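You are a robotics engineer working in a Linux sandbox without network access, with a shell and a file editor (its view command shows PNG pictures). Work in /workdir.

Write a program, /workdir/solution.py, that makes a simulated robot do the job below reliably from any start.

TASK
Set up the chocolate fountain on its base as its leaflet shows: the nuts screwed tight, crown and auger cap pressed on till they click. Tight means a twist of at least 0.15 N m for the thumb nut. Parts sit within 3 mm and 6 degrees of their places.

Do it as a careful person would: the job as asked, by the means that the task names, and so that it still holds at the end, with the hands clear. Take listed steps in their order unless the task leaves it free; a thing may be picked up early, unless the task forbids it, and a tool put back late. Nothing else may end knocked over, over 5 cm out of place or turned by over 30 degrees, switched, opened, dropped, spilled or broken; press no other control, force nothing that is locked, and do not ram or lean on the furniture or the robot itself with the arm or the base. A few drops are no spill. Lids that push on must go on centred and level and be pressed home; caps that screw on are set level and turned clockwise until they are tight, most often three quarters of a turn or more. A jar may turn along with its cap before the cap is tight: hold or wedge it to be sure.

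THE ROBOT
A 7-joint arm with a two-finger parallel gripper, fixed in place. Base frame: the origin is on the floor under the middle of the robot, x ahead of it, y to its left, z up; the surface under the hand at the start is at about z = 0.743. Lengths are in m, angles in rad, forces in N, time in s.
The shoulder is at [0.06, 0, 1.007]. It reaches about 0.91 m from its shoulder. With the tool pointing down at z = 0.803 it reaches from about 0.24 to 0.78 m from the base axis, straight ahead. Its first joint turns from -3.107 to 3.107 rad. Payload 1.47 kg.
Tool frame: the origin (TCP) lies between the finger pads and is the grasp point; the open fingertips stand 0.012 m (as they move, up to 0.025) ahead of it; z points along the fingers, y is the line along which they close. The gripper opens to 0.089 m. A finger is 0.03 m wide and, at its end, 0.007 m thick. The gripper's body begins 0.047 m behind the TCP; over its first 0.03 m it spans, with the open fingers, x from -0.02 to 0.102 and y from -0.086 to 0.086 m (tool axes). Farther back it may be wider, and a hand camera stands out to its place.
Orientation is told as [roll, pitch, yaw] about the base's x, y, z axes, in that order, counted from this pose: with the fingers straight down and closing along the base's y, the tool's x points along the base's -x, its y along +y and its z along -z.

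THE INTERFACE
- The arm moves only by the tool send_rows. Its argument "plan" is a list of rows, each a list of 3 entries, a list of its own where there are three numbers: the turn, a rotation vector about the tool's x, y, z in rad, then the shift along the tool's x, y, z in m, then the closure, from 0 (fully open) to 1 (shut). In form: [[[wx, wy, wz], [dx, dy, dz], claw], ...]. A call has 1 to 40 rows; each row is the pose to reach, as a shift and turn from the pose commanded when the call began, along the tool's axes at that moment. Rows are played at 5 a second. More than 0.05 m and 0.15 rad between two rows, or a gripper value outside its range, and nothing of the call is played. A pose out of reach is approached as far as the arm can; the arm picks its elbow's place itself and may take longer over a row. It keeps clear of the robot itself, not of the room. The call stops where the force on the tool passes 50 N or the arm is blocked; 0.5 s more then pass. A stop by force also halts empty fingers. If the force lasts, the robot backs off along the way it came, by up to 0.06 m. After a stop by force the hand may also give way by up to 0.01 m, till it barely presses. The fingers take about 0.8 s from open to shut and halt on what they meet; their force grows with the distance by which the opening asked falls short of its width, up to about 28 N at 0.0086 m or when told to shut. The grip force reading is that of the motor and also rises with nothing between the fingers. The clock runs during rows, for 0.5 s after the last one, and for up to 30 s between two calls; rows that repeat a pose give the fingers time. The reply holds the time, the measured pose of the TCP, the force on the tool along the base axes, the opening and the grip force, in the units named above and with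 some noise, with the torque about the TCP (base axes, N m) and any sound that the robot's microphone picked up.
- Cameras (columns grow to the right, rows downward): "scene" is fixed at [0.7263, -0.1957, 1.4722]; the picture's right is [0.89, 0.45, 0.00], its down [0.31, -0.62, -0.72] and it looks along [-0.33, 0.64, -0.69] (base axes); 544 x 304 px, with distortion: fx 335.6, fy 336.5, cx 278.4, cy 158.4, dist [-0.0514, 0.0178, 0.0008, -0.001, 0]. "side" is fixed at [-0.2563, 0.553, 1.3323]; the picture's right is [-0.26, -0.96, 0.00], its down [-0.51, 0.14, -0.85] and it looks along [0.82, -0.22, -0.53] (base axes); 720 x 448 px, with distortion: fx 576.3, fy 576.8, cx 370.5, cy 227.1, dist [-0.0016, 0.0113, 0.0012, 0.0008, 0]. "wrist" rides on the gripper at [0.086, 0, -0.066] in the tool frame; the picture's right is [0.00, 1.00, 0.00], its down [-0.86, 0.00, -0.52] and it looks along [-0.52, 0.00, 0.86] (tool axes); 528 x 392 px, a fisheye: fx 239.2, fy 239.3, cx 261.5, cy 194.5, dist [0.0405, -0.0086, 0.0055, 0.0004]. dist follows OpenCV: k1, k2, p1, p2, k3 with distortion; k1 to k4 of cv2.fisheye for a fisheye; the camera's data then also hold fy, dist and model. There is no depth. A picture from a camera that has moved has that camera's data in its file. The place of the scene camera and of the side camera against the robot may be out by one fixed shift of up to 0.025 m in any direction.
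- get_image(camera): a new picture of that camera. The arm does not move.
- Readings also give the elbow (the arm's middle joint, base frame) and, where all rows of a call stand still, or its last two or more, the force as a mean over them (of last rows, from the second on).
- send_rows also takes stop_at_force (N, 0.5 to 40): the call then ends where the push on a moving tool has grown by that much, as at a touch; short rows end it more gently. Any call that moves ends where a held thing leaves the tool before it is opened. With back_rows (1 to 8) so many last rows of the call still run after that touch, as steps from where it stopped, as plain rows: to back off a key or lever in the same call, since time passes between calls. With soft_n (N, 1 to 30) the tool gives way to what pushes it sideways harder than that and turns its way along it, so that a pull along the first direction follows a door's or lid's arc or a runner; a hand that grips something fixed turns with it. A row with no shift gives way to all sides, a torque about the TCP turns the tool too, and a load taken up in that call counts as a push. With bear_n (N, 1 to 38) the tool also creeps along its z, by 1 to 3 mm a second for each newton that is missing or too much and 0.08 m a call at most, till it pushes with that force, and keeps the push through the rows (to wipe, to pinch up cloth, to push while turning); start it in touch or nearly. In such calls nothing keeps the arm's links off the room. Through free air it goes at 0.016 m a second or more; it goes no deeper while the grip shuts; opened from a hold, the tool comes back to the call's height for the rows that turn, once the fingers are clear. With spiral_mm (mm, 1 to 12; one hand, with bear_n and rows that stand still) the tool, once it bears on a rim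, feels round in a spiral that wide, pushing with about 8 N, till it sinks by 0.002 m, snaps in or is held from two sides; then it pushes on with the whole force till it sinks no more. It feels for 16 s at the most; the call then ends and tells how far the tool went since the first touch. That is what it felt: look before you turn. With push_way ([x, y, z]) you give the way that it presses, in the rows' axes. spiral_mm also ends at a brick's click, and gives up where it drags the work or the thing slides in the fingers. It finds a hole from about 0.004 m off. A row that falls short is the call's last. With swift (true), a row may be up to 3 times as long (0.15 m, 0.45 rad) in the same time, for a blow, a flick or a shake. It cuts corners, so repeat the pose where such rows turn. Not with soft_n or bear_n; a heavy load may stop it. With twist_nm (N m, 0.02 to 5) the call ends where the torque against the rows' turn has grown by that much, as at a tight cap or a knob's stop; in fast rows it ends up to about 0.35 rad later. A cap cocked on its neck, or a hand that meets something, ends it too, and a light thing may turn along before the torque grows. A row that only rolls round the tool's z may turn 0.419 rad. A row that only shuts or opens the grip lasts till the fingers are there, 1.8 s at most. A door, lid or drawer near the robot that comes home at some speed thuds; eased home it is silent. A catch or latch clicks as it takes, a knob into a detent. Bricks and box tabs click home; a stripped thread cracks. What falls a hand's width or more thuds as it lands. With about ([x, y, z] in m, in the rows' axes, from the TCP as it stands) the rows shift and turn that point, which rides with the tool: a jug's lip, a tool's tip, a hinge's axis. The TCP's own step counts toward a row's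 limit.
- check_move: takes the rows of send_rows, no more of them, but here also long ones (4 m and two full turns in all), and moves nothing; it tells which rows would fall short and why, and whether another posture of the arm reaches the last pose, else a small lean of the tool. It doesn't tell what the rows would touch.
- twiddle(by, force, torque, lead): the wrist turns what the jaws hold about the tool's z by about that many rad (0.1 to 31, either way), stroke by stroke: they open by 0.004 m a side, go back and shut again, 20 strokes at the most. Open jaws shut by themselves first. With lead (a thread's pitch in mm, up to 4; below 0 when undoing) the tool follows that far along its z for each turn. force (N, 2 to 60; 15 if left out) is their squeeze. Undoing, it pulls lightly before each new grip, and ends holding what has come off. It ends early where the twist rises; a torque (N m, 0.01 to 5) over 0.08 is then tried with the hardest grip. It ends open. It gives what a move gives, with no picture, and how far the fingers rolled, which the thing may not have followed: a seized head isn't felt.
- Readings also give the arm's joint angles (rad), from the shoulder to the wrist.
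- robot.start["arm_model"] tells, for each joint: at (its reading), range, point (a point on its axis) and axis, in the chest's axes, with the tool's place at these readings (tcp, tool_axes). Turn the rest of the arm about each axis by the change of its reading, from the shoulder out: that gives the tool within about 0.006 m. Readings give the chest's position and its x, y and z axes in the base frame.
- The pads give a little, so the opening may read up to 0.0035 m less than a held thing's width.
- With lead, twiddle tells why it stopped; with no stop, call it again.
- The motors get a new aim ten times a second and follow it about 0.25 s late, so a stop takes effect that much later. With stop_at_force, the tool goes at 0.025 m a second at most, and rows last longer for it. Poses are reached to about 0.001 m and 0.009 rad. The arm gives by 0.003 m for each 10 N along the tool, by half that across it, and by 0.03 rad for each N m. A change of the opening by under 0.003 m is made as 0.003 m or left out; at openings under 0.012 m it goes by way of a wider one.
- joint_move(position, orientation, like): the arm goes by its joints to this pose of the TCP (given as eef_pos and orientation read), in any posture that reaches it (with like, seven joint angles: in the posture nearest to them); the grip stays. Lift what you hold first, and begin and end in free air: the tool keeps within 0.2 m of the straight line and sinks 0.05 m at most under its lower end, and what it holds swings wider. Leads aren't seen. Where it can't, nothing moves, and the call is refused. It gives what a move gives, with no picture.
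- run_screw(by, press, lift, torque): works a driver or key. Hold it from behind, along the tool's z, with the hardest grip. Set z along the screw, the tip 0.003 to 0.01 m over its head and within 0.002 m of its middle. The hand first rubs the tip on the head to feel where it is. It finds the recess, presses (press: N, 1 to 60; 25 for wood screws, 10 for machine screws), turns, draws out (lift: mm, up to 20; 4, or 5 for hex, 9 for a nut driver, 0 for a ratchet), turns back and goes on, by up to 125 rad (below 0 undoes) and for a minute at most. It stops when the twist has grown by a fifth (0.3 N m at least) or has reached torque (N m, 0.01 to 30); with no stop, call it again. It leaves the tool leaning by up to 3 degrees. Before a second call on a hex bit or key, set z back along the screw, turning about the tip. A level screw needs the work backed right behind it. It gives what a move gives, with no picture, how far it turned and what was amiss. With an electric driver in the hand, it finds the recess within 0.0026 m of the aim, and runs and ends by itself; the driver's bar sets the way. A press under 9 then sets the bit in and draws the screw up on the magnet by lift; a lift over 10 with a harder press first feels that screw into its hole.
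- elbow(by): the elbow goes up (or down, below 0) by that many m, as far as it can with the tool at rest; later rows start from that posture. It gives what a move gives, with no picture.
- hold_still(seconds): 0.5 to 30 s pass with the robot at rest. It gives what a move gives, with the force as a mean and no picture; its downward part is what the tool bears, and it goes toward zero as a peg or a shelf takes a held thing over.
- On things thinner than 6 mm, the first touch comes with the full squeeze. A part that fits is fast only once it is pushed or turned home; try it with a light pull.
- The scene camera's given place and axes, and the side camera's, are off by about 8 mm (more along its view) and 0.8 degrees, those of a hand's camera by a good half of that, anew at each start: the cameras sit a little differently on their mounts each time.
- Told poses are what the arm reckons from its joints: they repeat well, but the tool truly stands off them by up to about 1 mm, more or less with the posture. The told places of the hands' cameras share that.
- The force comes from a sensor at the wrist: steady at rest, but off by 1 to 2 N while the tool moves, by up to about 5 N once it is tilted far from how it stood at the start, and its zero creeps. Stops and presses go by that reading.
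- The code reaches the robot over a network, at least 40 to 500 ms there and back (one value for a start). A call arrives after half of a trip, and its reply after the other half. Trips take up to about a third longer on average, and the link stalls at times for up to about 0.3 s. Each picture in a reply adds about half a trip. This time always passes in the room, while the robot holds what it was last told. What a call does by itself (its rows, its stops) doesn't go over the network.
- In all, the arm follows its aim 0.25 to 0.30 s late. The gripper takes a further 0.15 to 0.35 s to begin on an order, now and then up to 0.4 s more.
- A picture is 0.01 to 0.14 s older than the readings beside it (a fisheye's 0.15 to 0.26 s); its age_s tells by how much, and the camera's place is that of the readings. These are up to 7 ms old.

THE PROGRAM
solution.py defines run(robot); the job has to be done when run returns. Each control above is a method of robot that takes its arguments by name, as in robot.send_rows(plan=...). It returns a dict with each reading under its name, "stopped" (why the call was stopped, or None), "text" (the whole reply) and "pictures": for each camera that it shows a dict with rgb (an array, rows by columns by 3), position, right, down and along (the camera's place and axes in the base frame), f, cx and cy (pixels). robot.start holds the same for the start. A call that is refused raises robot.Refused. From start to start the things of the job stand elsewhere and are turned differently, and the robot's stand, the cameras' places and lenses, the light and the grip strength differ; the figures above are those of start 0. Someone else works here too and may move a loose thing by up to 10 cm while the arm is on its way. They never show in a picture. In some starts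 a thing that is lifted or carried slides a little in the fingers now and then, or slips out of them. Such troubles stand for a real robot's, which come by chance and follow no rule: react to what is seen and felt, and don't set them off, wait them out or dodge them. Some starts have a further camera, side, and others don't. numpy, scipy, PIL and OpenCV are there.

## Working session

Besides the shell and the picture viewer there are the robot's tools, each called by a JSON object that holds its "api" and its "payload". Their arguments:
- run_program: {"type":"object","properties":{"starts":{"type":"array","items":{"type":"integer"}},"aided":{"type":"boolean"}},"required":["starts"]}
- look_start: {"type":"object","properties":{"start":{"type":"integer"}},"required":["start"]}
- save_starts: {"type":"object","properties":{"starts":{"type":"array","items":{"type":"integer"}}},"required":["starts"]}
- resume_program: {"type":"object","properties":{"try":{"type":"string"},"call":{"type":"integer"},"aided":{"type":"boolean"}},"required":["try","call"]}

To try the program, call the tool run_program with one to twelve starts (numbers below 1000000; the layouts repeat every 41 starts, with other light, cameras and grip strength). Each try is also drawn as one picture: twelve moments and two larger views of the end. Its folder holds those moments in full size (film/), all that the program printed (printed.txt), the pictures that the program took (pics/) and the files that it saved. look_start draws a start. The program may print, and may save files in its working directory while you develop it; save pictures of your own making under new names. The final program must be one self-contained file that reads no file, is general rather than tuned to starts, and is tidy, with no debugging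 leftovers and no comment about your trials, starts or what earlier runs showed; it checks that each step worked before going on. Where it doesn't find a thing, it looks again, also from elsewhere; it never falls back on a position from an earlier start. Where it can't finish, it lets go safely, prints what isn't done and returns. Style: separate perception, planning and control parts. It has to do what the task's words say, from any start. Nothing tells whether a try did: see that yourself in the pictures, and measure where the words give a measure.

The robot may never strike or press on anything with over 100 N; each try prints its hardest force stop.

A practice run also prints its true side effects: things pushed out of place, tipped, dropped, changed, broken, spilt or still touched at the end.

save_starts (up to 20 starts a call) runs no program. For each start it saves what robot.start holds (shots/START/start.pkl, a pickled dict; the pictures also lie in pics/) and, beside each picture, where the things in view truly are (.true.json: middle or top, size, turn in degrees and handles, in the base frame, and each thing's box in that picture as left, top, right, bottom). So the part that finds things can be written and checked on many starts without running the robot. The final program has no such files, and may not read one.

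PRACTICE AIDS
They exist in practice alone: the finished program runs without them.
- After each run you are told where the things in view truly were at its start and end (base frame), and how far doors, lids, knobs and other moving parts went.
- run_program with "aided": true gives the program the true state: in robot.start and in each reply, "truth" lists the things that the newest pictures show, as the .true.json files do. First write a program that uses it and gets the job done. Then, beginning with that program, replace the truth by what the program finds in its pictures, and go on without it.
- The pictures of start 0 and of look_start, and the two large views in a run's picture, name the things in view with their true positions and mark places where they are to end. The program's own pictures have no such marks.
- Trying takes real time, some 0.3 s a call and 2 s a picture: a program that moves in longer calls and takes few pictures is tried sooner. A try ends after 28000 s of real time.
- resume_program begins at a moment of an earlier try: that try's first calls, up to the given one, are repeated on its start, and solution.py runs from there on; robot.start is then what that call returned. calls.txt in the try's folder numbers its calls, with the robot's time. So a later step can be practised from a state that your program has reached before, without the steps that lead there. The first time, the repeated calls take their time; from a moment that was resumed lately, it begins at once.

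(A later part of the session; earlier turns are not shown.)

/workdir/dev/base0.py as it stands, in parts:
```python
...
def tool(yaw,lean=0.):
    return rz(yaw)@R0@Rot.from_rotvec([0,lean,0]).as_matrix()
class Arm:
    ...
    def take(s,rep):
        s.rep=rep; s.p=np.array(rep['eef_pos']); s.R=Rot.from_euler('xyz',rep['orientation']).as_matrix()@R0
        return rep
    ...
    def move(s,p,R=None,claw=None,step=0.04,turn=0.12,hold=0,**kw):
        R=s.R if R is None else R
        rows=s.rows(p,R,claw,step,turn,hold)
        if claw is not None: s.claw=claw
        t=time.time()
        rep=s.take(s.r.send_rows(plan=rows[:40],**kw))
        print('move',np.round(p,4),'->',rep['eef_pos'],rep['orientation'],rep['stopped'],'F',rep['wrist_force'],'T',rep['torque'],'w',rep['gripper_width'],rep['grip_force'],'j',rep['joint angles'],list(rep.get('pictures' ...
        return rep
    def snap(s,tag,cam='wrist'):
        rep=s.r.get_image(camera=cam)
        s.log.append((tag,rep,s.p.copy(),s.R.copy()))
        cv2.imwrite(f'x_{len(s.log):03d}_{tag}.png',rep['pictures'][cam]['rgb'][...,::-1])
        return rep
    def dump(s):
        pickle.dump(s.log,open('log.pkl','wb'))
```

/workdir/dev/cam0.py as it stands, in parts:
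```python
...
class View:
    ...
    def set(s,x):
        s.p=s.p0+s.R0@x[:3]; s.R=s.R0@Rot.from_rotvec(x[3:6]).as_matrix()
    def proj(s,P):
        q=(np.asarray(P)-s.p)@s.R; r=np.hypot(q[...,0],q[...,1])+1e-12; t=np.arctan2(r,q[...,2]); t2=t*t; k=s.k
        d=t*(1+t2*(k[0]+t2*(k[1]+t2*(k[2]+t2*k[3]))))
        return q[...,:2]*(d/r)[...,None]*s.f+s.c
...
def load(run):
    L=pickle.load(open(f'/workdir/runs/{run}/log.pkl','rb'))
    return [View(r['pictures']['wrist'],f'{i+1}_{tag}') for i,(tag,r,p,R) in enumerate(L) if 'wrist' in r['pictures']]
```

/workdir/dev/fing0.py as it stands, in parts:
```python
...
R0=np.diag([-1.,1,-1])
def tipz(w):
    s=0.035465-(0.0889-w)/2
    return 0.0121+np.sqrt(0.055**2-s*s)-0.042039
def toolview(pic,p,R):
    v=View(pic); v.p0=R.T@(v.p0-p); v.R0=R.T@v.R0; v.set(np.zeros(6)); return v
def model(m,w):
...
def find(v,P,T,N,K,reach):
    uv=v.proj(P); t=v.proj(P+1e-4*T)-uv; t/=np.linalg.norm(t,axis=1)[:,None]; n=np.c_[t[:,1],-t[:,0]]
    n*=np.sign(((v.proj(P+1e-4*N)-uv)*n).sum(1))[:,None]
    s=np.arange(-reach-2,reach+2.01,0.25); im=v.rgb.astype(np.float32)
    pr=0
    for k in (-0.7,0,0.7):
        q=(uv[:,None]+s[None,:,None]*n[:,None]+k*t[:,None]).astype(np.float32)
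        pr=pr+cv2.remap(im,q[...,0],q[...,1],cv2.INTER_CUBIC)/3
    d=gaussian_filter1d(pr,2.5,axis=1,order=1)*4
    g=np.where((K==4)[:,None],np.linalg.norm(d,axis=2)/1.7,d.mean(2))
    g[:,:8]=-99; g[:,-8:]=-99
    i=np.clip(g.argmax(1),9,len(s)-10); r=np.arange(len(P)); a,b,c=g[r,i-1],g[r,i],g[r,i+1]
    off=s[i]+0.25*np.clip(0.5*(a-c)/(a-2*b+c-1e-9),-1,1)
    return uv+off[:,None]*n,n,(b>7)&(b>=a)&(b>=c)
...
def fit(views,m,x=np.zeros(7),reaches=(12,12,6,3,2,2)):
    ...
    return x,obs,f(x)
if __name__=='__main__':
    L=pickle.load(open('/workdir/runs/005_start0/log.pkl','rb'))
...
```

View /workdir/tmp/a.png

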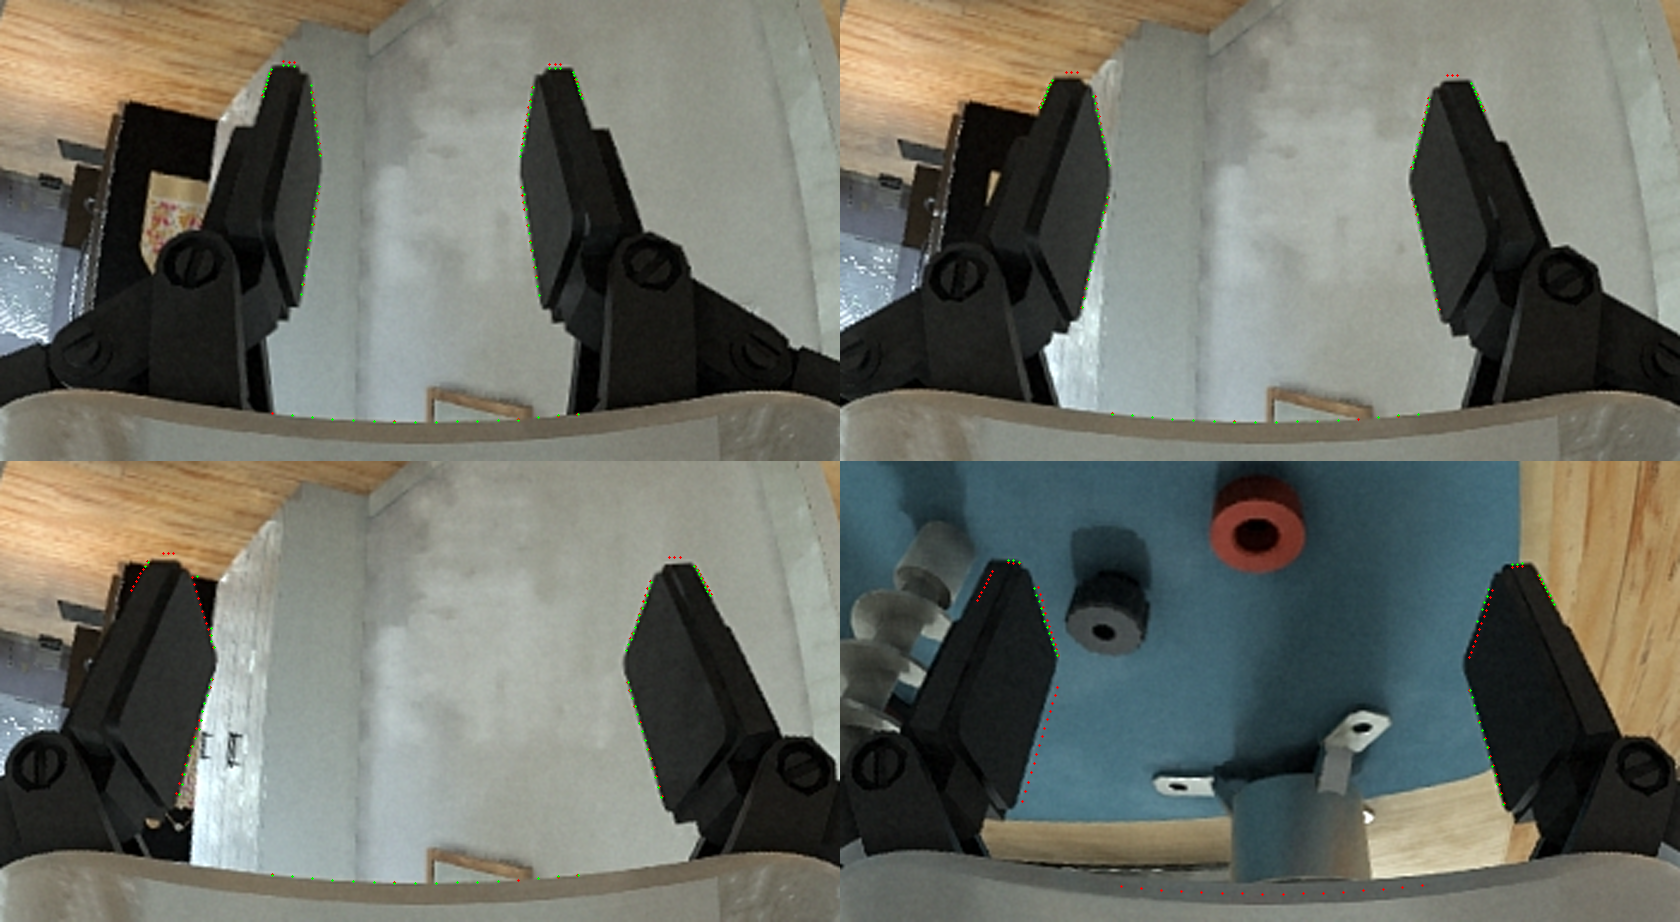

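```bash
cd /workdir; cat > dev/t1.py <<'E'
from fing0 import *
L=pickle.load(open('/workdir/runs/005_start0/log.pkl','rb'))
np.set_printoptions(suppress=True,linewidth=200)
ref=None
for i in range(10,len(L)):
    pic=L[i][1]['pictures']['wrist']; v=toolview(pic,L[i][2],L[i][3])
    g=cv2.cvtColor(v.rgb,cv2.COLOR_RGB2GRAY).astype(np.float32)
    out=[]
    if ref is None: ref=g; Rr=v.R0
    for (x0,y0,x1,y1) in [(92,312,122,340),(410,312,440,340)]:
        m=cv2.matchTemplate(cv2.resize(g[y0-5:y1+5,x0-5:x1+5],None,fx=4,fy=4,interpolation=cv2.INTER_CUBIC),cv2.resize(ref[y0:y1,x0:x1],None,fx=4,fy=4,interpolation=cv2.INTER_CUBIC),cv2.TM_CCOEFF_NORMED)
        j=np.unravel_index(m.argmax(),m.shape); out+=[j[1]/4-5,j[0]/4-5]
    print(i+1,np.round(v.p0*1000,1),np.round(Rot.from_matrix(Rr.T@v.R0).as_rotvec()*1000,1),pic['age_s'],out)
E
cd dev; python3 t1.py
```

```text
11 [ 85.6   0.4 -66.9] [0. 0. 0.] 0.175 [np.float64(0.0), np.float64(0.0), np.float64(0.0), np.float64(0.0)]
12 [ 86.5  -0.7 -66.4] [-0.1 -1.3  1.1] 0.168 [np.float64(0.0), np.float64(0.0), np.float64(0.0), np.float64(0.0)]
13 [ 85.9  -0.4 -67. ] [ 1.5 -1.4  1.3] 0.175 [np.float64(0.0), np.float64(0.0), np.float64(0.25), np.float64(0.25)]
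14 [ 86.2  -0.9 -66.6] [ 0.3 -1.3  0.2] 0.171 [np.float64(0.0), np.float64(0.0), np.float64(0.0), np.float64(-0.25)]
15 [ 86.4  -0.6 -66.9] [ 0.2 -0.6  0.4] 0.18 [np.float64(0.0), np.float64(0.0), np.float64(0.25), np.float64(0.25)]
16 [ 86.4  -0.4 -66.5] [-0.6 -1.3 -1.4] 0.179 [np.float64(0.0), np.float64(0.0), np.float64(0.25), np.float64(0.0)]
17 [ 85.6  -0.6 -66.2] [-0.5 -0.2 -0.8] 0.172 [np.float64(0.0), np.float64(0.0), np.float64(0.0), np.float64(0.0)]
18 [ 86.3  -0.4 -67. ] [-0.5 -1.4  1.7] 0.177 [np.float64(-0.25), np.float64(0.75), np.float64(-0.25), np.float64(0.0)]
19 [ 86.8  -0.4 -67. ] [-1.4 -2.6  0.6] 0.17 [np.float64(0.0), np.float64(0.0), np.float64(0.0), np.float64(0.0)]
20 [ 85.7  -0.3 -66.9] [-0.3  0.1 -2.2] 0.175 [np.float64(0.0), np.float64(0.0), np.float64(0.0), np.float64(0.0)]
21 [ 86.1   0.  -66.9] [-0.1 -0.5 -1.8] 0.178 [np.float64(0.0), np.float64(0.0), np.float64(-0.25), np.float64(0.5)]
22 [ 85.8   0.2 -67.2] [-0.6 -2.9  1. ] 0.174 [np.float64(0.0), np.float64(0.0), np.float64(0.0), np.float64(0.0)]
23 [ 86.   -0.4 -67. ] [-0.1 -0.9  2.2] 0.169 [np.float64(0.0), np.float64(0.0), np.float64(0.25), np.float64(0.0)]
24 [ 86.3  -1.  -67.2] [-1.4 -0.9  2.7] 0.185 [np.float64(0.0), np.float64(0.0), np.float64(0.25), np.float64(0.0)]
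25 [ 86.5  -0.5 -67. ] [-1.4 -1.4  1.7] 0.176 [np.float64(0.0), np.float64(0.0), np.float64(0.0), np.float64(0.0)]
26 [ 87.    0.2 -66.9] [-1.4 -1.5  3.1] 0.176 [np.float64(0.25), np.float64(-0.25), np.float64(0.0), np.float64(0.0)]
27 [ 87.   -0.  -66.9] [-1.4 -0.4  2.9] 0.184 [np.float64(0.0), np.float64(0.0), np.float64(0.0), np.float64(0.0)]
28 [ 87.4  -0.4 -66.3] [ 0.1 -1.5 -0.1] 0.19 [np.float64(-0.5), np.float64(0.75), np.float64(0.0), np.float64(0.0)]
29 [ 86.9  -0.  -67.1] [-1.3 -1.   1.6] 0.169 [np.float64(0.0), np.float64(0.0), np.float64(0.0), np.float64(0.0)]
30 [ 86.8  -0.5 -67. ] [ 0.8  0.6 -2.3] 0.17 [np.float64(0.0), np.float64(0.0), np.float64(0.0), np.float64(0.0)]
31 [ 86.6  -0.4 -66.9] [-1.4 -1.   1.2] 0.166 [np.float64(0.0), np.float64(0.0), np.float64(0.0), np.float64(0.5)]
32 [ 86.7   0.  -66.2] [ 0.8 -1.2  0.6] 0.174 [np.float64(-0.25), np.float64(0.25), np.float64(0.25), np.float64(0.0)]
33 [ 85.9  -0.7 -66.9] [-1.1 -1.8  4.1] 0.167 [np.float64(0.0), np.float64(0.0), np.float64(5.0), np.float64(3.25)]
34 [ 87.   -0.5 -67. ] [-1.7  1.9  2.3] 0.189 [np.float64(0.0), np.float64(0.0), np.float64(0.0), np.float64(0.0)]
35 [ 87.   -0.3 -66.6] [-1.6 -1.7  1.6] 0.165 [np.float64(0.0), np.float64(0.0), np.float64(0.0), np.float64(0.0)]
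36 [ 87.   -0.6 -66.9] [-0.2 -1.2  1. ] 0.163 [np.float64(0.0), np.float64(0.0), np.float64(-0.25), np.float64(0.0)]
37 [ 86.2  -0.3 -67.1] [-2.1 -0.4  1.9] 0.166 [np.float64(0.0), np.float64(0.0), np.float64(0.0), np.float64(0.0)]
38 [ 86.9  -0.8 -66.7] [-0.1 -0.8  0.2] 0.184 [np.float64(0.0), np.float64(0.0), np.float64(0.0), np.float64(0.0)]
39 [ 86.1  -0.8 -66.9] [-0.4 -2.1  1.8] 0.19 [np.float64(-0.25), np.float64(0.0), np.float64(-0.25), np.float64(0.0)]
40 [ 86.9  -0.9 -66.3] [-0.7 -2.   1.3] 0.174 [np.float64(-1.0), np.float64(0.0), np.float64(0.0), np.float64(0.0)]
41 [ 87.   -0.4 -66.7] [ 0.4 -1.1  0.6] 0.157 [np.float64(0.0), np.float64(0.0), np.float64(0.0), np.float64(0.0)]
42 [ 86.7  -0.1 -67.6] [-0.5 -0.4  1.4] 0.185 [np.float64(0.0), np.float64(0.0), np.float64(0.0), np.float64(0.0)]
43 [ 86.8  -0.6 -67. ] [-0.2 -1.2  1.3] 0.174 [np.float64(0.0), np.float64(0.0), np.float64(0.0), np.float64(0.0)]
```

```bash
cd /workdir; cat > dev/t1.py <<'E'
from fing0 import *
np.set_printoptions(suppress=True,linewidth=200)
L=pickle.load(open('/workdir/runs/005_start0/log.pkl','rb'))
for i in range(6,11):
    pic=L[i][1]['pictures']['wrist']; print(pic['position'],pic['right'],pic['along'],L[i][2])
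Rr=None
for s in range(0,30):
    d=pickle.load(open(f'/workdir/shots/{s}/start.pkl','rb'))
    v=toolview(d['pictures']['wrist'],np.array(d['eef_pos']),Rot.from_euler('xyz',d['orientation']).as_matrix()@R0)
    if Rr is None: Rr=v.R0
    am=d['arm_model']
    print(s,np.round(v.p0*1000,1),np.round(Rot.from_matrix(Rr.T@v.R0).as_rotvec()*1000,1), np.round((np.array(am['tcp'])+d['chest position']-d['eef_pos'])*1000,1))
E
cd dev; python3 t1.py
```

```text
[0.2334 0.4212 1.0381] [-0.2645 -0.9644 -0.0014] [-0.8316  0.2287 -0.5061] [0.1302 0.45   1.0201]
[0.2334 0.4212 1.0381] [-0.2645 -0.9644 -0.0014] [-0.8316  0.2287 -0.5061] [0.1302 0.45   1.0201]
[0.2334 0.4212 1.0381] [-0.2645 -0.9644 -0.0014] [-0.8316  0.2287 -0.5061] [0.1302 0.45   1.0201]
[0.2334 0.4212 1.0381] [-0.2645 -0.9643 -0.0014] [-0.8316  0.2288 -0.5061] [0.1302 0.45   1.0201]
[0.2334 0.4212 1.0381] [-0.2645 -0.9644 -0.0014] [-0.8316  0.2287 -0.5061] [0.1302 0.45   1.0201]
0 [ 86.9  -0.1 -66.9] [0. 0. 0.] [-0.1  0.1 -0.1]
1 [ 86.2   0.4 -66.8] [-1.3 -0.8 -3.5] [-0.3  0.  -0.2]
2 [ 85.9   0.3 -67. ] [-0.7  0.4 -1.8] [-0.   0.   0.2]
3 [ 86.4   0.5 -66.9] [-0.6  0.5 -2.5] [ 0.1  0.1 -0. ]
4 [ 86.4   0.5 -66.9] [-1.  -0.1 -3. ] [ 0.1 -0.1 -0.1]
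5 [ 86.7   0.5 -67.1] [-0.3  0.7 -0.6] [ 0.  -0.2  0. ]
6 [ 86.7   0.7 -67. ] [-0.8 -0.7 -1.4] [0.  0.2 0. ]
7 [ 86.7  -0.5 -66.8] [ 1.6 -0.6 -1.7] [0.1 0.  0.2]
8 [ 86.7   0.3 -67.1] [-1.1 -0.9  0. ] [ 0.  -0.3  0.3]
9 [ 86.4  -0.5 -66.8] [-0.6 -0.  -3.3] [-0.   0.  -0.1]
10 [ 86.3  -0.3 -66.9] [ 0.1 -0.6 -0.9] [-0.1  0.2  0.2]
11 [ 86.7   0.4 -66.9] [ 1.6 -1.5 -1.1] [ 0.  -0.1  0. ]
12 [ 85.9   0.1 -66.8] [ 0.9 -2.  -0.6] [ 0.1 -0.1  0.1]
13 [ 86.4  -0.4 -66.9] [-0.5  1.2 -1.1] [-0.1  0.2 -0. ]
14 [ 86.1   0.2 -66.7] [ 0.6 -1.6 -1.7] [0.  0.2 0.1]
15 [ 86.1  -0.4 -67.3] [ 0.8 -1.1 -0.8] [-0.1 -0.2 -0. ]
16 [ 85.9   0.2 -67. ] [-0.7  0.5 -3. ] [-0.2  0.3  0.2]
17 [ 87.   -0.3 -67.1] [ 1.2 -0.6 -0.8] [-0.  -0.4  0.2]
18 [ 86.3  -0.5 -66.9] [-1.4  1.3 -1. ] [ 0.3  0.1 -0.1]
19 [ 86.7   0.6 -66.8] [ 0.9 -1.9 -3.6] [ 0.3  0.4 -0.1]
20 [ 86.2   0.3 -66.8] [-1.3  0.6 -2.3] [0.  0.  0.1]
21 [ 86.   -0.  -67.1] [ 0.9 -1.6 -0.7] [ 0.1  0.  -0.1]
22 [ 86.2  -0.5 -66.7] [-0.1 -1.2 -1.2] [ 0.2  0.2 -0.1]
23 [ 86.5  -0.3 -66.6] [ 0.6  0.6 -3.5] [ 0.2  0.  -0.1]
24 [ 87.   -0.4 -66.8] [-2.2 -1.  -1.6] [-0.1  0.1  0.1]
25 [ 88.5   0.  -66.2] [-0.5  1.  -0.8] [-0.3  0.1 -0. ]
26 [ 86.2   0.6 -66.7] [ 0.4  0.4 -3.4] [0.  0.5 0.2]
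27 [ 86.4  -0.4 -66.9] [-0.8  1.1 -3.4] [-0.3  0.2 -0.2]
28 [ 86.3   0.5 -66.6] [-0.2 -0.4 -1.2] [ 0.1 -0.1 -0.2]
29 [ 86.2   0.2 -66.8] [-0.1 -1.5 -2.2] [-0.1  0.1  0. ]
```

```bash
cd /workdir; python3 - <<'E'
s=open('dev/fing0.py').read()
s=s[:s.index("if __name__")]
s=s.replace("v=View(pic); v.p0=R.T@(v.p0-p); v.R0=R.T@v.R0; v.set(np.zeros(6)); return v","v=View(pic); v.p0=np.array([0.0864,0,-0.0669]); a=np.arcsin(0.51693); v.R0=np.array([[0,-np.cos(a),-np.sin(a)],[1,0,0],[0,-np.sin(a),np.cos(a)]]); v.set(np.zeros(6)); return v")
s=s.replace("im=v.rgb.astype(np.float32)","im=(255*(v.rgb/255.)**GAM[0]).astype(np.float32)").replace("(b>7)","(b>3)").replace("def tipz","GAM=[1.0]\ndef tipz")
open('dev/fing0.py','w').write(s)
E
cat > dev/t1.py <<'E'
from fing0 import *
import fing0
np.set_printoptions(suppress=True,linewidth=200)
L=pickle.load(open('/workdir/runs/005_start0/log.pkl','rb'))
for gam in (1,1.6,2.2):
    GAM[0]=gam
    S0=[(toolview(L[i][1]['pictures']['wrist'],0,0),w) for i,w in [(6,0),(7,.022),(8,.0448),(9,.0668)]+[(i,.0888) for i in range(10,43)]]
    x,obs,r=fit(S0[:8],m0); x,obs,r=fit(S0,m0,x,(2,2)); print(gam,np.round(x*1000,2),np.median(abs(r)))
    A=[]
    for v,w,P,e,n,ok,K in obs:
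        rr=((v.proj(P)-e)*n).sum(1); A.append([np.median(rr[ok&(K==k)&(P[:,1]*s>0)]) if (ok&(K==k)&(P[:,1]*s>0)).any() else np.nan for k in range(5) for s in (-1,1)])
    A=np.array(A); print(np.round(A[:4],2)); print(np.round(np.nanmedian(A[4:],0),2),np.round(np.nanstd(A[4:],0),2))
E
cd dev; python3 t1.py 2>&1 | grep -v Warn
```

```text
  A=np.array(A); print(np.round(A[:4],2)); print(np.round(np.nanmedian(A[4:],0),2),np.round(np.nanstd(A[4:],0),2))
  var = nanvar(a, axis=axis, dtype=dtype, out=out, ddof=ddof,
1 [  -1.29    3.8     0.54   41.32   -6.49   -8.46 -167.72] 0.19091682217248987
[[  nan   nan   nan   nan   nan  1.81  1.69  1.63 -0.17 -0.09]
 [  nan   nan   nan   nan -0.04 -0.09  1.18  1.   -0.07 -0.07]
 [ 0.25  0.25  0.32  0.35 -0.34 -0.35  1.04  1.23  0.02 -0.02]
 [ 0.27  0.35  0.17  0.27 -0.24 -0.26  1.82  1.84  0.03 -0.01]]
[ 0.32  0.4  -0.07 -0.01  0.07  0.16   nan   nan -0.05 -0.05] [0.11 0.1  0.12 0.09 0.09 0.05  nan  nan 0.12 0.2 ]
1.6 [ -1.22   3.86   0.53  42.14  -6.95  -8.26 -54.73] 0.18704529109856782
[[  nan   nan   nan   nan   nan  1.68  1.5   1.48 -0.05 -0.04]
 [  nan   nan   nan   nan -0.08 -0.37  0.83  0.8  -0.06 -0.08]
 [ 0.16  0.17  0.22  0.26 -0.44 -0.5   0.87  1.02  0.02 -0.06]
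 [ 0.21  0.2   0.05  0.17 -0.32 -0.48  1.51  1.64  0.02 -0.06]]
[ 0.2   0.3  -0.19 -0.09 -0.03  0.03  1.62   nan -0.03 -0.08] [0.11 0.09 0.11 0.14 0.07 0.06 0.    nan 0.1  0.22]
2.2 [-1.02  3.92  0.52 42.92 -8.21 -7.42 51.42] 0.1881443396401169
[[  nan   nan   nan   nan  1.88  1.55  1.24  1.26  0.04 -0.01]
 [  nan   nan   nan   nan -0.08 -0.61  0.56  0.7  -0.   -0.11]
 [ 0.06  0.13  0.11  0.2  -0.53 -0.69  0.69  0.9   0.05 -0.1 ]
 [ 0.08  0.11 -0.04  0.09 -0.36 -0.68  1.13  1.44 -0.02 -0.1 ]]
[ 0.08  0.23 -0.25 -0.17 -0.12 -0.1   1.83   nan -0.02 -0.1 ] [0.1  0.13 0.12 0.15 0.09 0.07 0.38  nan 0.09 0.16]
```

```bash
cd /workdir; cat dev/base0.py > solution.py; cat >> solution.py <<'E'
def run(robot):
    a=Arm(robot)
    T={t['name']:t for t in robot.start['truth']}
    b=np.array(T['fountain base']['centre']); az=np.arctan2(b[1],b[0]-0.06)
    a.move([a.p[0],a.p[1],1.02],tool(az-1.0))
    a.move([b[0],b[1],1.0],tool(az-1.2),hold=2); a.snap('base')
    for z,dy,lean,d in [(0.95,-0.5,0,0),(0.88,-0.5,0,0),(0.88,-1.5,0,0),(0.88,-2.3,0,0),(0.88,-3.14,0,0),(0.90,-3.14,0.4,0),(0.90,-3.14,0.8,0),(0.98,-3.14,0.8,0),(0.95,-3.14,0,0.06),(0.88,-4,0,0),(0.88,-4.8,0,0),(0.88,-5.7,0,0),(0.9,-5.7,-0.4,0),(0.92,-4.8,0,0.05),(0.98,-4.8,0,0.05),(0.95,-3.14,0,0),(0.92,-1.5,0,0.05),(0.98,-1.5,0,0.05)]:
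        yaw=az+dy; q=b[:2]+d*np.array([np.cos(yaw),np.sin(yaw)])
        a.move([q[0],q[1],z],tool(yaw,lean),hold=3); a.snap('base')
        r=robot.send_rows(plan=[[[0,0,0],[0,0,0],a.claw]]); print('   still',r['eef_pos'],r['orientation']); a.log[-1][1]['after']=r; a.take(r)
    for claw in (0.25,0.5,0.75,0):
        a.move(a.p,claw=claw,hold=5); a.snap('fing')
    if b[1]>0.44:
      for k in range(6):
        r=robot.send_rows(plan=[[[0,0,0],[0.0002,0,0],0]]); print('   small x',r['eef_pos'],r['orientation'])
      for k in range(4):
        r=robot.send_rows(plan=[[[0,0,0],[0.0,0.001,0],0]]); print('   small y',r['eef_pos'],r['orientation'])
      for k in range(6):
        r=robot.send_rows(plan=[[[0,0,0],[0.0,0.0,0.02*(-1)**k],0]]); print('   z',r['eef_pos'],r['orientation'])
    a.dump()
E
```

```text
(no output)
```

{"api": "run_program", "payload": {"starts": [0,4,18], "aided": true}}

```text
start 0: the program ran to its end; ended at 112 s after 81 calls; force stops 0; side effects: none; picture: runs/006_start0/film.png
truly, at the start (base frame, m): fountain base middle [0.536, 0.45, 0.791], turned -47.0 degrees; shaft seal middle [0.325, 0.567, 0.748], turned 16.0 degrees; fountain auger middle [0.38, 0.497, 0.824], turned -45.0 degrees; fountain tower middle [0.427, 0.649, 0.822], turned 94.0 degrees; crumb screen middle [0.258, 0.471, 0.755], turned -44.0 degrees; largest tier middle [0.712, 0.314, 0.756], turned -47.0 degrees; large tier middle [0.508, 0.165, 0.756], turned -120.0 degrees; small tier middle [0.584, 0.27, 0.756], turned -42.0 degrees; smallest tier middle [0.435, 0.287, 0.756], turned -23.0 degrees; thumb nut middle [0.369, 0.546, 0.751], turned 115.0 degrees; thumb nut middle [0.644, 0.378, 0.751], turned 31.0 degrees; thumb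 nut middle [0.383, 0.225, 0.75], turned 119.0 degrees; fountain crown middle [0.369, 0.379, 0.754], turned 96.0 degrees; auger cap middle [0.316, 0.31, 0.757], turned -53.0 degrees; lantern cell middle [0.649, 0.058, 0.774], turned -45.0 degrees; lantern cell middle [0.697, 0.106, 0.774], turned -45.0 degrees
truly, at the end (base frame, m): fountain base middle [0.536, 0.45, 0.791], turned -47.0 degrees; shaft seal middle [0.325, 0.567, 0.748], turned 16.0 degrees; fountain auger middle [0.38, 0.497, 0.824], turned -45.0 degrees; fountain tower middle [0.427, 0.649, 0.822], turned 94.0 degrees; crumb screen middle [0.258, 0.471, 0.755], turned -44.0 degrees; largest tier middle [0.712, 0.314, 0.756], turned -47.0 degrees; large tier middle [0.508, 0.165, 0.756], turned -120.0 degrees; small tier middle [0.584, 0.27, 0.756], turned -42.0 degrees; smallest tier middle [0.435, 0.287, 0.756], turned -23.0 degrees; thumb nut middle [0.369, 0.546, 0.751], turned 115.0 degrees; thumb nut middle [0.644, 0.378, 0.751], turned 31.0 degrees; thumb nut middle [0.383, 0.225, 0.75], turned 119.0 degrees; fountain crown middle [0.369, 0.379, 0.754], turned 96.0 degrees; auger cap middle [0.316, 0.31, 0.757], turned -53.0 degrees; chocolate fountain leaflet middle [0.748, 0.631, 0.873], turned -45.0 degrees; lantern cell middle [0.697, 0.106, 0.774], turned -45.0 degrees
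2.238]
move [0.536 0.45  0.95 ] -> [0.5363, 0.4502, 0.9497] [0.0, -0.002, -2.382] None F [-0.1, -0.2, -0.2] T [0.03, -0.02, 0.01] w 0.0888 0.1 j [0.995, 0.733, -0.408, 1.089, 0.274, 1.37, -0.131] [] 3.8 t 70.6
   still [0.5363, 0.4503, 0.9497] [0.0, -0.004, -2.382]
move [0.5728 0.4162 0.92  ] -> [0.572, 0.4165, 0.9201] [0.002, 0.004, -0.744] None F [-0.1, -0.2, 0.3] T [0.02, -0.01, 0.0] w 0.0888 0.0 j [0.759, 0.728, -0.127, 1.14, 0.091, 1.279, -1.759] [] 3.5 t 76.4
   still [0.5719, 0.4165, 0.92] [0.002, 0.004, -0.744]
move [0.5728 0.4162 0.98  ] -> [0.5728, 0.4158, 0.9806] [0.0, -0.006, -0.737] None F [-0.4, -0.3, 0.1] T [0.03, -0.07, 0.01] w 0.0888 0.1 j [0.745, 0.737, -0.117, 0.951, 0.073, 1.457, -1.756] [] 1.6 t 79.8
   still [0.5728, 0.4158, 0.9805] [0.0, -0.006, -0.737]
move [0.5728 0.4158 0.9805] -> [0.5728, 0.4158, 0.9804] [0.0, -0.006, -0.737] None F [-0.1, -0.1, 0.0] T [0.01, -0.02, 0.0] w 0.0668 0.0 j [0.745, 0.737, -0.117, 0.951, 0.073, 1.457, -1.756] [] 2.2 t 83.8
move [0.5728 0.4158 0.9804] -> [0.5728, 0.4158, 0.9804] [0.0, -0.006, -0.737] None F [0.1, -0.3, 0.1] T [0.03, 0.01, 0.0] w 0.0448 0.1 j [0.745, 0.737, -0.117, 0.951, 0.073, 1.457, -1.756] [] 2.1 t 86.7
move [0.5728 0.4158 0.9804] -> [0.5728, 0.4158, 0.9804] [0.0, -0.006, -0.737] None F [0.0, 0.0, 0.0] T [-0.01, 0.0, 0.01] w 0.022 0.0 j [0.745, 0.737, -0.117, 0.951, 0.073, 1.457, -1.756] [] 2.5 t 89.8
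move [0.5728 0.4158 0.9804] -> [0.5728, 0.4158, 0.9804] [0.0, -0.006, -0.737] None F [-0.2, -0.1, 0.1] T [0.0, -0.03, 0.01] w 0.0888 0.1 j [0.745, 0.737, -0.117, 0.951, 0.073, 1.457, -1.756] [] 2.9 t 93.6
   small x [0.5728, 0.4158, 0.9804] [0.0, -0.006, -0.737]
   small x [0.5728, 0.4158, 0.9804] [0.0, -0.006, -0.737]
   small x [0.5725, 0.4169, 0.9804] [0.0, -0.005, -0.735]
   small x [0.5726, 0.4168, 0.9803] [0.0, -0.005, -0.737]
   small x [0.5726, 0.4168, 0.9804] [0.0, -0.005, -0.737]
   small x [0.5726, 0.4168, 0.9804] [0.0, -0.005, -0.737]
   small y [0.573, 0.4182, 0.9799] [-0.002, -0.005, -0.737]
   small y [0.5732, 0.4179, 0.9804] [0.0, -0.005, -0.737]
   small y [0.5739, 0.4188, 0.9803] [0.0, -0.005, -0.737]
   small y [0.575, 0.4192, 0.9805] [0.0, -0.005, -0.737]
   z [0.5749, 0.4196, 0.96] [0.0, -0.005, -0.735]
   z [0.5744, 0.4199, 0.9795] [0.0, -0.005, -0.735]
   z [0.5748, 0.4195, 0.9607] [-0.002, -0.005, -0.735]
   z [0.5745, 0.4198, 0.9787] [-0.002, -0.005, -0.736]
   z [0.575, 0.4195, 0.9603] [-0.002, -0.005, -0.735]
   z [0.575, 0.4197, 0.9804] [0.0, -0.005, -0.736]

start 4: the program ran to its end; ended at 72 s after 65 calls; force stops 0; side effects: none; picture: runs/006_start4/film.png
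truly, at the start (base frame, m): fountain base middle [0.55, -0.107, 0.791], turned -90.0 degrees; shaft seal middle [0.505, 0.126, 0.748], turned -178.0 degrees; fountain auger middle [0.47, 0.033, 0.824], turned -90.0 degrees; fountain tower middle [0.644, 0.137, 0.821], turned -75.0 degrees; crumb screen middle [0.365, 0.111, 0.755], turned -90.0 degrees; largest tier middle [0.573, -0.335, 0.756], turned -90.0 degrees; large tier middle [0.318, -0.324, 0.756], turned 94.0 degrees; small tier middle [0.448, -0.298, 0.756], turned -93.0 degrees; smallest tier middle [0.378, -0.193, 0.756], turned -99.0 degrees; thumb nut middle [0.544, 0.074, 0.751], turned 97.0 degrees; thumb nut middle [0.306, -0.206, 0.751], turned 32.0 degrees; thumb nut middle [0.412, -0.097, 0.751], turned -77.0 degrees; fountain crown middle [0.404, -0.009, 0.754], turned -67.0 degrees; auger cap middle [0.342, -0.087, 0.757], turned 64.0 degrees; lantern cell middle [0.418, -0.468, 0.774], turned -90.0 degrees; lantern cell middle [0.35, -0.468, 0.774], turned -90.0 degrees
truly, at the end (base frame, m): fountain base middle [0.55, -0.107, 0.791], turned -90.0 degrees; shaft seal middle [0.505, 0.126, 0.748], turned -178.0 degrees; fountain auger middle [0.47, 0.033, 0.824], turned -90.0 degrees; fountain tower middle [0.644, 0.137, 0.821], turned -75.0 degrees; crumb screen middle [0.365, 0.111, 0.755], turned -90.0 degrees; largest tier middle [0.573, -0.335, 0.756], turned -90.0 degrees; large tier middle [0.318, -0.324, 0.756], turned 94.0 degrees; small tier middle [0.448, -0.298, 0.756], turned -93.0 degrees; smallest tier middle [0.378, -0.193, 0.756], turned -99.0 degrees; thumb nut middle [0.544, 0.074, 0.751], turned 97.0 degrees; thumb nut middle [0.306, -0.206, 0.751], turned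 32.0 degrees; thumb nut middle [0.412, -0.097, 0.751], turned -77.0 degrees; fountain crown middle [0.404, -0.009, 0.754], turned -67.0 degrees; auger cap middle [0.342, -0.087, 0.757], turned 64.0 degrees; chocolate fountain leaflet middle [0.814, -0.213, 0.873], turned -82.0 degrees; lantern cell middle [0.418, -0.468, 0.774], turned -90.0 degrees
1.684, 1.19, 1.934, 1.546, 1.965, 1.726] [] 2.4 t 38.7
   still [0.55, -0.1074, 0.8802] [0.0, -0.004, 0.37]
move [ 0.55  -0.107  0.9  ] -> [0.5499, -0.1063, 0.8997] [-0.002, -0.4, 0.37] None F [0.7, -0.4, -0.7] T [0.06, 0.06, 0.04] w 0.0888 0.2 j [-2.164, -1.627, 1.22, 2.243, 1.812, 1.883, 1.62] [] 1.7 t 41.7
   still [0.5499, -0.1064, 0.8996] [-0.002, -0.4, 0.368]
move [ 0.5649 -0.0593  0.92  ] -> [0.5648, -0.06, 0.9202] [0.0, 0.002, 1.269] None F [0.2, -0.4, -0.2] T [0.06, 0.02, 0.01] w 0.0888 0.0 j [-2.238, -1.644, 1.107, 1.848, 1.511, 2.037, 0.932] [] 2.6 t 45.7
   still [0.5647, -0.06, 0.9202] [0.0, 0.002, 1.267]
move [ 0.5649 -0.0593  0.98  ] -> [0.5653, -0.0588, 0.9803] [0.0, 0.002, 1.267] None F [0.0, -0.2, -0.3] T [0.01, -0.01, 0.0] w 0.0888 0.1 j [-2.297, -1.548, 1.014, 1.737, 1.442, 2.112, 0.937] [] 1.5 t 48.4
   still [0.5653, -0.0588, 0.9802] [0.0, 0.002, 1.267]
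move [ 0.55  -0.107  0.95 ] -> [0.5504, -0.1072, 0.95] [-0.005, -0.002, 2.932] None F [0.2, -0.1, 0.0] T [0.02, 0.03, 0.0] w 0.0888 0.1 j [-2.313, -1.524, 1.117, 1.824, 1.401, 2.0, -0.831] [] 3.6 t 53.4
   still [0.5503, -0.1071, 0.9499] [-0.005, -0.002, 2.932]
move [ 0.5428 -0.1565  0.92  ] -> [0.5429, -0.1564, 0.9203] [0.002, 0.002, -1.718] None F [-0.1, -0.2, 0.0] T [0.03, -0.02, -0.01] w 0.0888 0.0 j [-2.354, -1.468, 1.234, 1.861, 1.372, 1.859, -2.543] [] 3.5 t 58.4
   still [0.5428, -0.1564, 0.9203] [0.002, 0.0, -1.719]
move [ 0.5428 -0.1565  0.98  ] -> [0.5422, -0.1567, 0.9791] [0.004, 0.0, -1.711] None F [0.2, -0.4, 0.1] T [0.05, 0.02, -0.01] w 0.0888 0.0 j [-2.4, -1.388, 1.147, 1.758, 1.297, 1.941, -2.538] [] 1.4 t 61.0
   still [0.5422, -0.1568, 0.979] [0.004, 0.0, -1.711]
move [ 0.5422 -0.1568  0.979 ] -> [0.5424, -0.1568, 0.9801] [0.004, 0.0, -1.711] None F [0.0, -0.3, 0.2] T [0.03, 0.0, 0.0] w 0.0667 0.1 j [-2.4, -1.386, 1.147, 1.756, 1.297, 1.943, -2.538] [] 1.9 t 64.2
move [ 0.5424 -0.1568  0.9801] -> [0.5424, -0.1568, 0.9801] [0.004, 0.0, -1.711] None F [-0.1, -0.2, 0.2] T [0.02, -0.02, 0.0] w 0.0449 0.1 j [-2.4, -1.386, 1.147, 1.756, 1.297, 1.943, -2.538] [] 2.0 t 66.6
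move [ 0.5424 -0.1568  0.9801] -> [0.5424, -0.1568, 0.9801] [0.004, 0.0, -1.711] None F [0.0, -0.2, 0.2] T [0.02, 0.0, 0.0] w 0.0221 0.1 j [-2.4, -1.386, 1.147, 1.756, 1.297, 1.943, -2.538] [] 1.9 t 69.0
move [ 0.5424 -0.1568  0.9801] -> [0.5424, -0.1568, 0.9801] [0.004, 0.0, -1.711] None F [0.0, -0.2, 0.2] T [0.02, 0.0, 0.0] w 0.0888 0.0 j [-2.4, -1.386, 1.147, 1.756, 1.297, 1.943, -2.538] [] 2.2 t 71.8

start 18: the program ran to its end; ended at 82 s after 65 calls; force stops 0; side effects: none; picture: runs/006_start18/film.png
truly, at the start (base frame, m): fountain base middle [0.537, 0.322, 0.791], turned -43.0 degrees; shaft seal middle [0.38, 0.19, 0.748], turned -34.0 degrees; fountain auger middle [0.38, 0.356, 0.824], turned -45.0 degrees; fountain tower middle [0.39, 0.491, 0.822], turned -146.0 degrees; crumb screen middle [0.25, 0.337, 0.755], turned -45.0 degrees; largest tier middle [0.713, 0.168, 0.756], turned -45.0 degrees; large tier middle [0.563, 0.007, 0.756], turned -45.0 degrees; small tier middle [0.584, 0.133, 0.756], turned -45.0 degrees; smallest tier middle [0.477, 0.161, 0.756], turned -45.0 degrees; thumb nut middle [0.411, 0.127, 0.751], turned -58.0 degrees; thumb nut middle [0.465, 0.429, 0.751], turned -139.0 degrees; thumb nut middle [0.359, 0.267, 0.751], turned 178.0 degrees; fountain crown middle [0.423, 0.232, 0.754], turned -52.0 degrees; auger cap middle [0.452, 0.058, 0.757], turned 16.0 degrees
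truly, at the end (base frame, m): fountain base middle [0.537, 0.322, 0.791], turned -43.0 degrees; shaft seal middle [0.38, 0.19, 0.748], turned -34.0 degrees; fountain auger middle [0.38, 0.356, 0.824], turned -45.0 degrees; fountain tower middle [0.39, 0.491, 0.822], turned -146.0 degrees; crumb screen middle [0.25, 0.337, 0.755], turned -45.0 degrees; largest tier middle [0.713, 0.168, 0.756], turned -45.0 degrees; large tier middle [0.563, 0.007, 0.756], turned -45.0 degrees; small tier middle [0.584, 0.133, 0.756], turned -45.0 degrees; smallest tier middle [0.477, 0.161, 0.756], turned -45.0 degrees; thumb nut middle [0.411, 0.127, 0.751], turned -58.0 degrees; thumb nut middle [0.465, 0.429, 0.751], turned -139.0 degrees; thumb nut middle [0.359, 0.267, 0.751], turned 178.0 degrees; fountain crown middle [0.423, 0.232, 0.754], turned -52.0 degrees; auger cap middle [0.452, 0.058, 0.757], turned 16.0 degrees; chocolate fountain leaflet middle [0.675, 0.527, 0.873], turned -43.0 degrees; lantern cell middle [0.697, -0.036, 0.774], turned -45.0 degrees
0.0] w 0.0889 0.0 j [1.276, 0.595, -0.838, 1.698, 0.49, 1.073, 2.248] [] 2.5 t 46.6
   still [0.5373, 0.3218, 0.88] [-0.004, 0.002, 1.176]
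move [0.537 0.322 0.9  ] -> [0.5373, 0.3218, 0.9] [0.005, -0.398, 1.176] None F [-0.2, 0.1, 0.1] T [-0.01, -0.02, -0.02] w 0.0889 0.1 j [1.274, 0.342, -0.792, 2.014, 0.787, 0.702, 1.943] [] 1.8 t 49.8
   still [0.5373, 0.3218, 0.9] [0.005, -0.396, 1.177]
move [0.5128 0.3657 0.92  ] -> [0.5125, 0.3658, 0.9202] [-0.005, -0.004, 2.073] None F [0.3, 0.2, 0.6] T [-0.04, 0.04, -0.01] w 0.0889 0.0 j [1.241, 0.503, -0.695, 1.628, 0.353, 1.133, 1.524] [] 2.6 t 54.0
   still [0.5125, 0.3658, 0.9202] [-0.005, -0.004, 2.073]
move [0.5128 0.3657 0.98  ] -> [0.5127, 0.366, 0.9804] [-0.002, -0.003, 2.074] None F [0.1, 0.4, 0.3] T [-0.06, 0.02, -0.01] w 0.0889 0.0 j [1.253, 0.471, -0.744, 1.503, 0.33, 1.292, 1.543] [] 1.5 t 56.7
   still [0.5127, 0.366, 0.9803] [-0.002, -0.003, 2.074]
move [0.537 0.322 0.95 ] -> [0.5371, 0.322, 0.95] [0.002, -0.002, -2.543] None F [0.2, 0.4, 0.6] T [-0.06, 0.04, 0.0] w 0.0889 0.1 j [0.998, 0.408, -0.49, 1.604, 0.202, 1.182, -0.136] [] 3.5 t 61.9
   still [0.5371, 0.322, 0.9501] [0.002, -0.002, -2.543]
move [0.5678 0.2826 0.92  ] -> [0.5677, 0.2824, 0.9202] [0.0, -0.005, -0.904] None F [0.3, 0.4, 0.4] T [-0.05, 0.05, 0.0] w 0.0889 0.1 j [0.723, 0.421, -0.257, 1.637, 0.11, 1.098, -1.799] [] 3.3 t 67.1
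   still [0.5677, 0.2824, 0.9201] [0.0, -0.005, -0.904]
move [0.5678 0.2826 0.98  ] -> [0.5682, 0.2829, 0.9801] [0.002, 0.002, -0.904] None F [0.0, 0.1, 0.2] T [-0.01, 0.0, 0.0] w 0.0889 0.1 j [0.709, 0.382, -0.25, 1.517, 0.099, 1.253, -1.792] [] 1.5 t 69.8
   still [0.5682, 0.2829, 0.9799] [0.002, 0.002, -0.904]
move [0.5682 0.2829 0.9799] -> [0.5682, 0.2829, 0.9799] [0.002, 0.002, -0.904] None F [0.1, 0.1, 0.4] T [-0.01, 0.01, 0.0] w 0.0669 0.0 j [0.709, 0.382, -0.25, 1.517, 0.099, 1.253, -1.792] [] 2.0 t 73.4
move [0.5682 0.2829 0.9799] -> [0.5682, 0.2829, 0.9799] [0.002, 0.002, -0.904] None F [0.1, 0.1, 0.2] T [-0.01, 0.01, 0.0] w 0.0441 0.0 j [0.709, 0.382, -0.25, 1.517, 0.099, 1.253, -1.792] [] 1.9 t 75.9
move [0.5682 0.2829 0.9799] -> [0.5682, 0.2829, 0.9799] [0.002, 0.002, -0.904] None F [0.0, 0.1, 0.2] T [0.0, 0.01, 0.0] w 0.022 0.1 j [0.709, 0.382, -0.25, 1.517, 0.099, 1.253, -1.792] [] 2.0 t 78.6
move [0.5682 0.2829 0.9799] -> [0.5682, 0.2829, 0.9799] [0.002, 0.002, -0.904] None F [0.1, 0.1, 0.4] T [-0.02, 0.02, 0.0] w 0.0889 0.0 j [0.709, 0.382, -0.25, 1.517, 0.099, 1.253, -1.792] [] 2.2 t 81.5
```

```bash
cd /workdir; ls runs; sed -e 's/ None F.*//' runs/006_start0/printed.txt | tail -44
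```

```text
003_start4
004_start0
005_start0
006_start0
006_start18
006_start4
move [0.536 0.45  0.9  ] -> [0.5366, 0.4504, 0.8996] [-0.004, 0.804, -2.381]
   still [0.5366, 0.4504, 0.8996] [-0.004, 0.804, -2.381]
move [0.536 0.45  0.98 ] -> [0.5359, 0.4497, 0.9805] [0.005, 0.798, -2.383]
   still [0.5359, 0.4497, 0.9803] [0.005, 0.796, -2.382]
move [0.4925 0.4087 0.95  ] -> [0.4924, 0.4085, 0.9504] [-0.005, 0.005, -2.382]
   still [0.4925, 0.4085, 0.9504] [-0.005, 0.005, -2.382]
move [0.536 0.45  0.88 ] -> [0.5362, 0.4503, 0.8791] [0.005, 0.002, 3.038]
   still [0.5362, 0.4503, 0.8791] [0.005, 0.002, 3.038]
move [0.536 0.45  0.88 ] -> [0.5361, 0.4501, 0.88] [0.002, 0.002, 2.246]
   still [0.5361, 0.4501, 0.88] [0.002, 0.002, 2.246]
move [0.536 0.45  0.88 ] -> [0.5358, 0.4498, 0.8798] [0.0, -0.002, 1.339]
   still [0.5358, 0.4498, 0.8799] [0.0, -0.002, 1.339]
move [0.536 0.45  0.9  ] -> [0.5359, 0.45, 0.9006] [0.004, -0.403, 1.34]
   still [0.536, 0.45, 0.9006] [0.004, -0.403, 1.34]
move [0.505  0.4892 0.92  ] -> [0.5047, 0.4892, 0.9194] [0.0, 0.007, 2.238]
   still [0.5046, 0.4893, 0.9193] [0.0, 0.007, 2.238]
move [0.505  0.4892 0.98  ] -> [0.5058, 0.4887, 0.9804] [-0.002, -0.002, 2.238]
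   still [0.5057, 0.4888, 0.9803] [-0.002, -0.002, 2.238]
move [0.536 0.45  0.95 ] -> [0.5363, 0.4502, 0.9497] [0.0, -0.002, -2.382]
   still [0.5363, 0.4503, 0.9497] [0.0, -0.004, -2.382]
move [0.5728 0.4162 0.92  ] -> [0.572, 0.4165, 0.9201] [0.002, 0.004, -0.744]
   still [0.5719, 0.4165, 0.92] [0.002, 0.004, -0.744]
move [0.5728 0.4162 0.98  ] -> [0.5728, 0.4158, 0.9806] [0.0, -0.006, -0.737]
   still [0.5728, 0.4158, 0.9805] [0.0, -0.006, -0.737]
move [0.5728 0.4158 0.9805] -> [0.5728, 0.4158, 0.9804] [0.0, -0.006, -0.737]
move [0.5728 0.4158 0.9804] -> [0.5728, 0.4158, 0.9804] [0.0, -0.006, -0.737]
move [0.5728 0.4158 0.9804] -> [0.5728, 0.4158, 0.9804] [0.0, -0.006, -0.737]
move [0.5728 0.4158 0.9804] -> [0.5728, 0.4158, 0.9804] [0.0, -0.006, -0.737]
   small x [0.5728, 0.4158, 0.9804] [0.0, -0.006, -0.737]
   small x [0.5728, 0.4158, 0.9804] [0.0, -0.006, -0.737]
   small x [0.5725, 0.4169, 0.9804] [0.0, -0.005, -0.735]
   small x [0.5726, 0.4168, 0.9803] [0.0, -0.005, -0.737]
   small x [0.5726, 0.4168, 0.9804] [0.0, -0.005, -0.737]
   small x [0.5726, 0.4168, 0.9804] [0.0, -0.005, -0.737]
   small y [0.573, 0.4182, 0.9799] [-0.002, -0.005, -0.737]
   small y [0.5732, 0.4179, 0.9804] [0.0, -0.005, -0.737]
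   small y [0.5739, 0.4188, 0.9803] [0.0, -0.005, -0.737]
   small y [0.575, 0.4192, 0.9805] [0.0, -0.005, -0.737]
   z [0.5749, 0.4196, 0.96] [0.0, -0.005, -0.735]
   z [0.5744, 0.4199, 0.9795] [0.0, -0.005, -0.735]
   z [0.5748, 0.4195, 0.9607] [-0.002, -0.005, -0.735]
   z [0.5745, 0.4198, 0.9787] [-0.002, -0.005, -0.736]
   z [0.575, 0.4195, 0.9603] [-0.002, -0.005, -0.735]
   z [0.575, 0.4197, 0.9804] [0.0, -0.005, -0.736]
```

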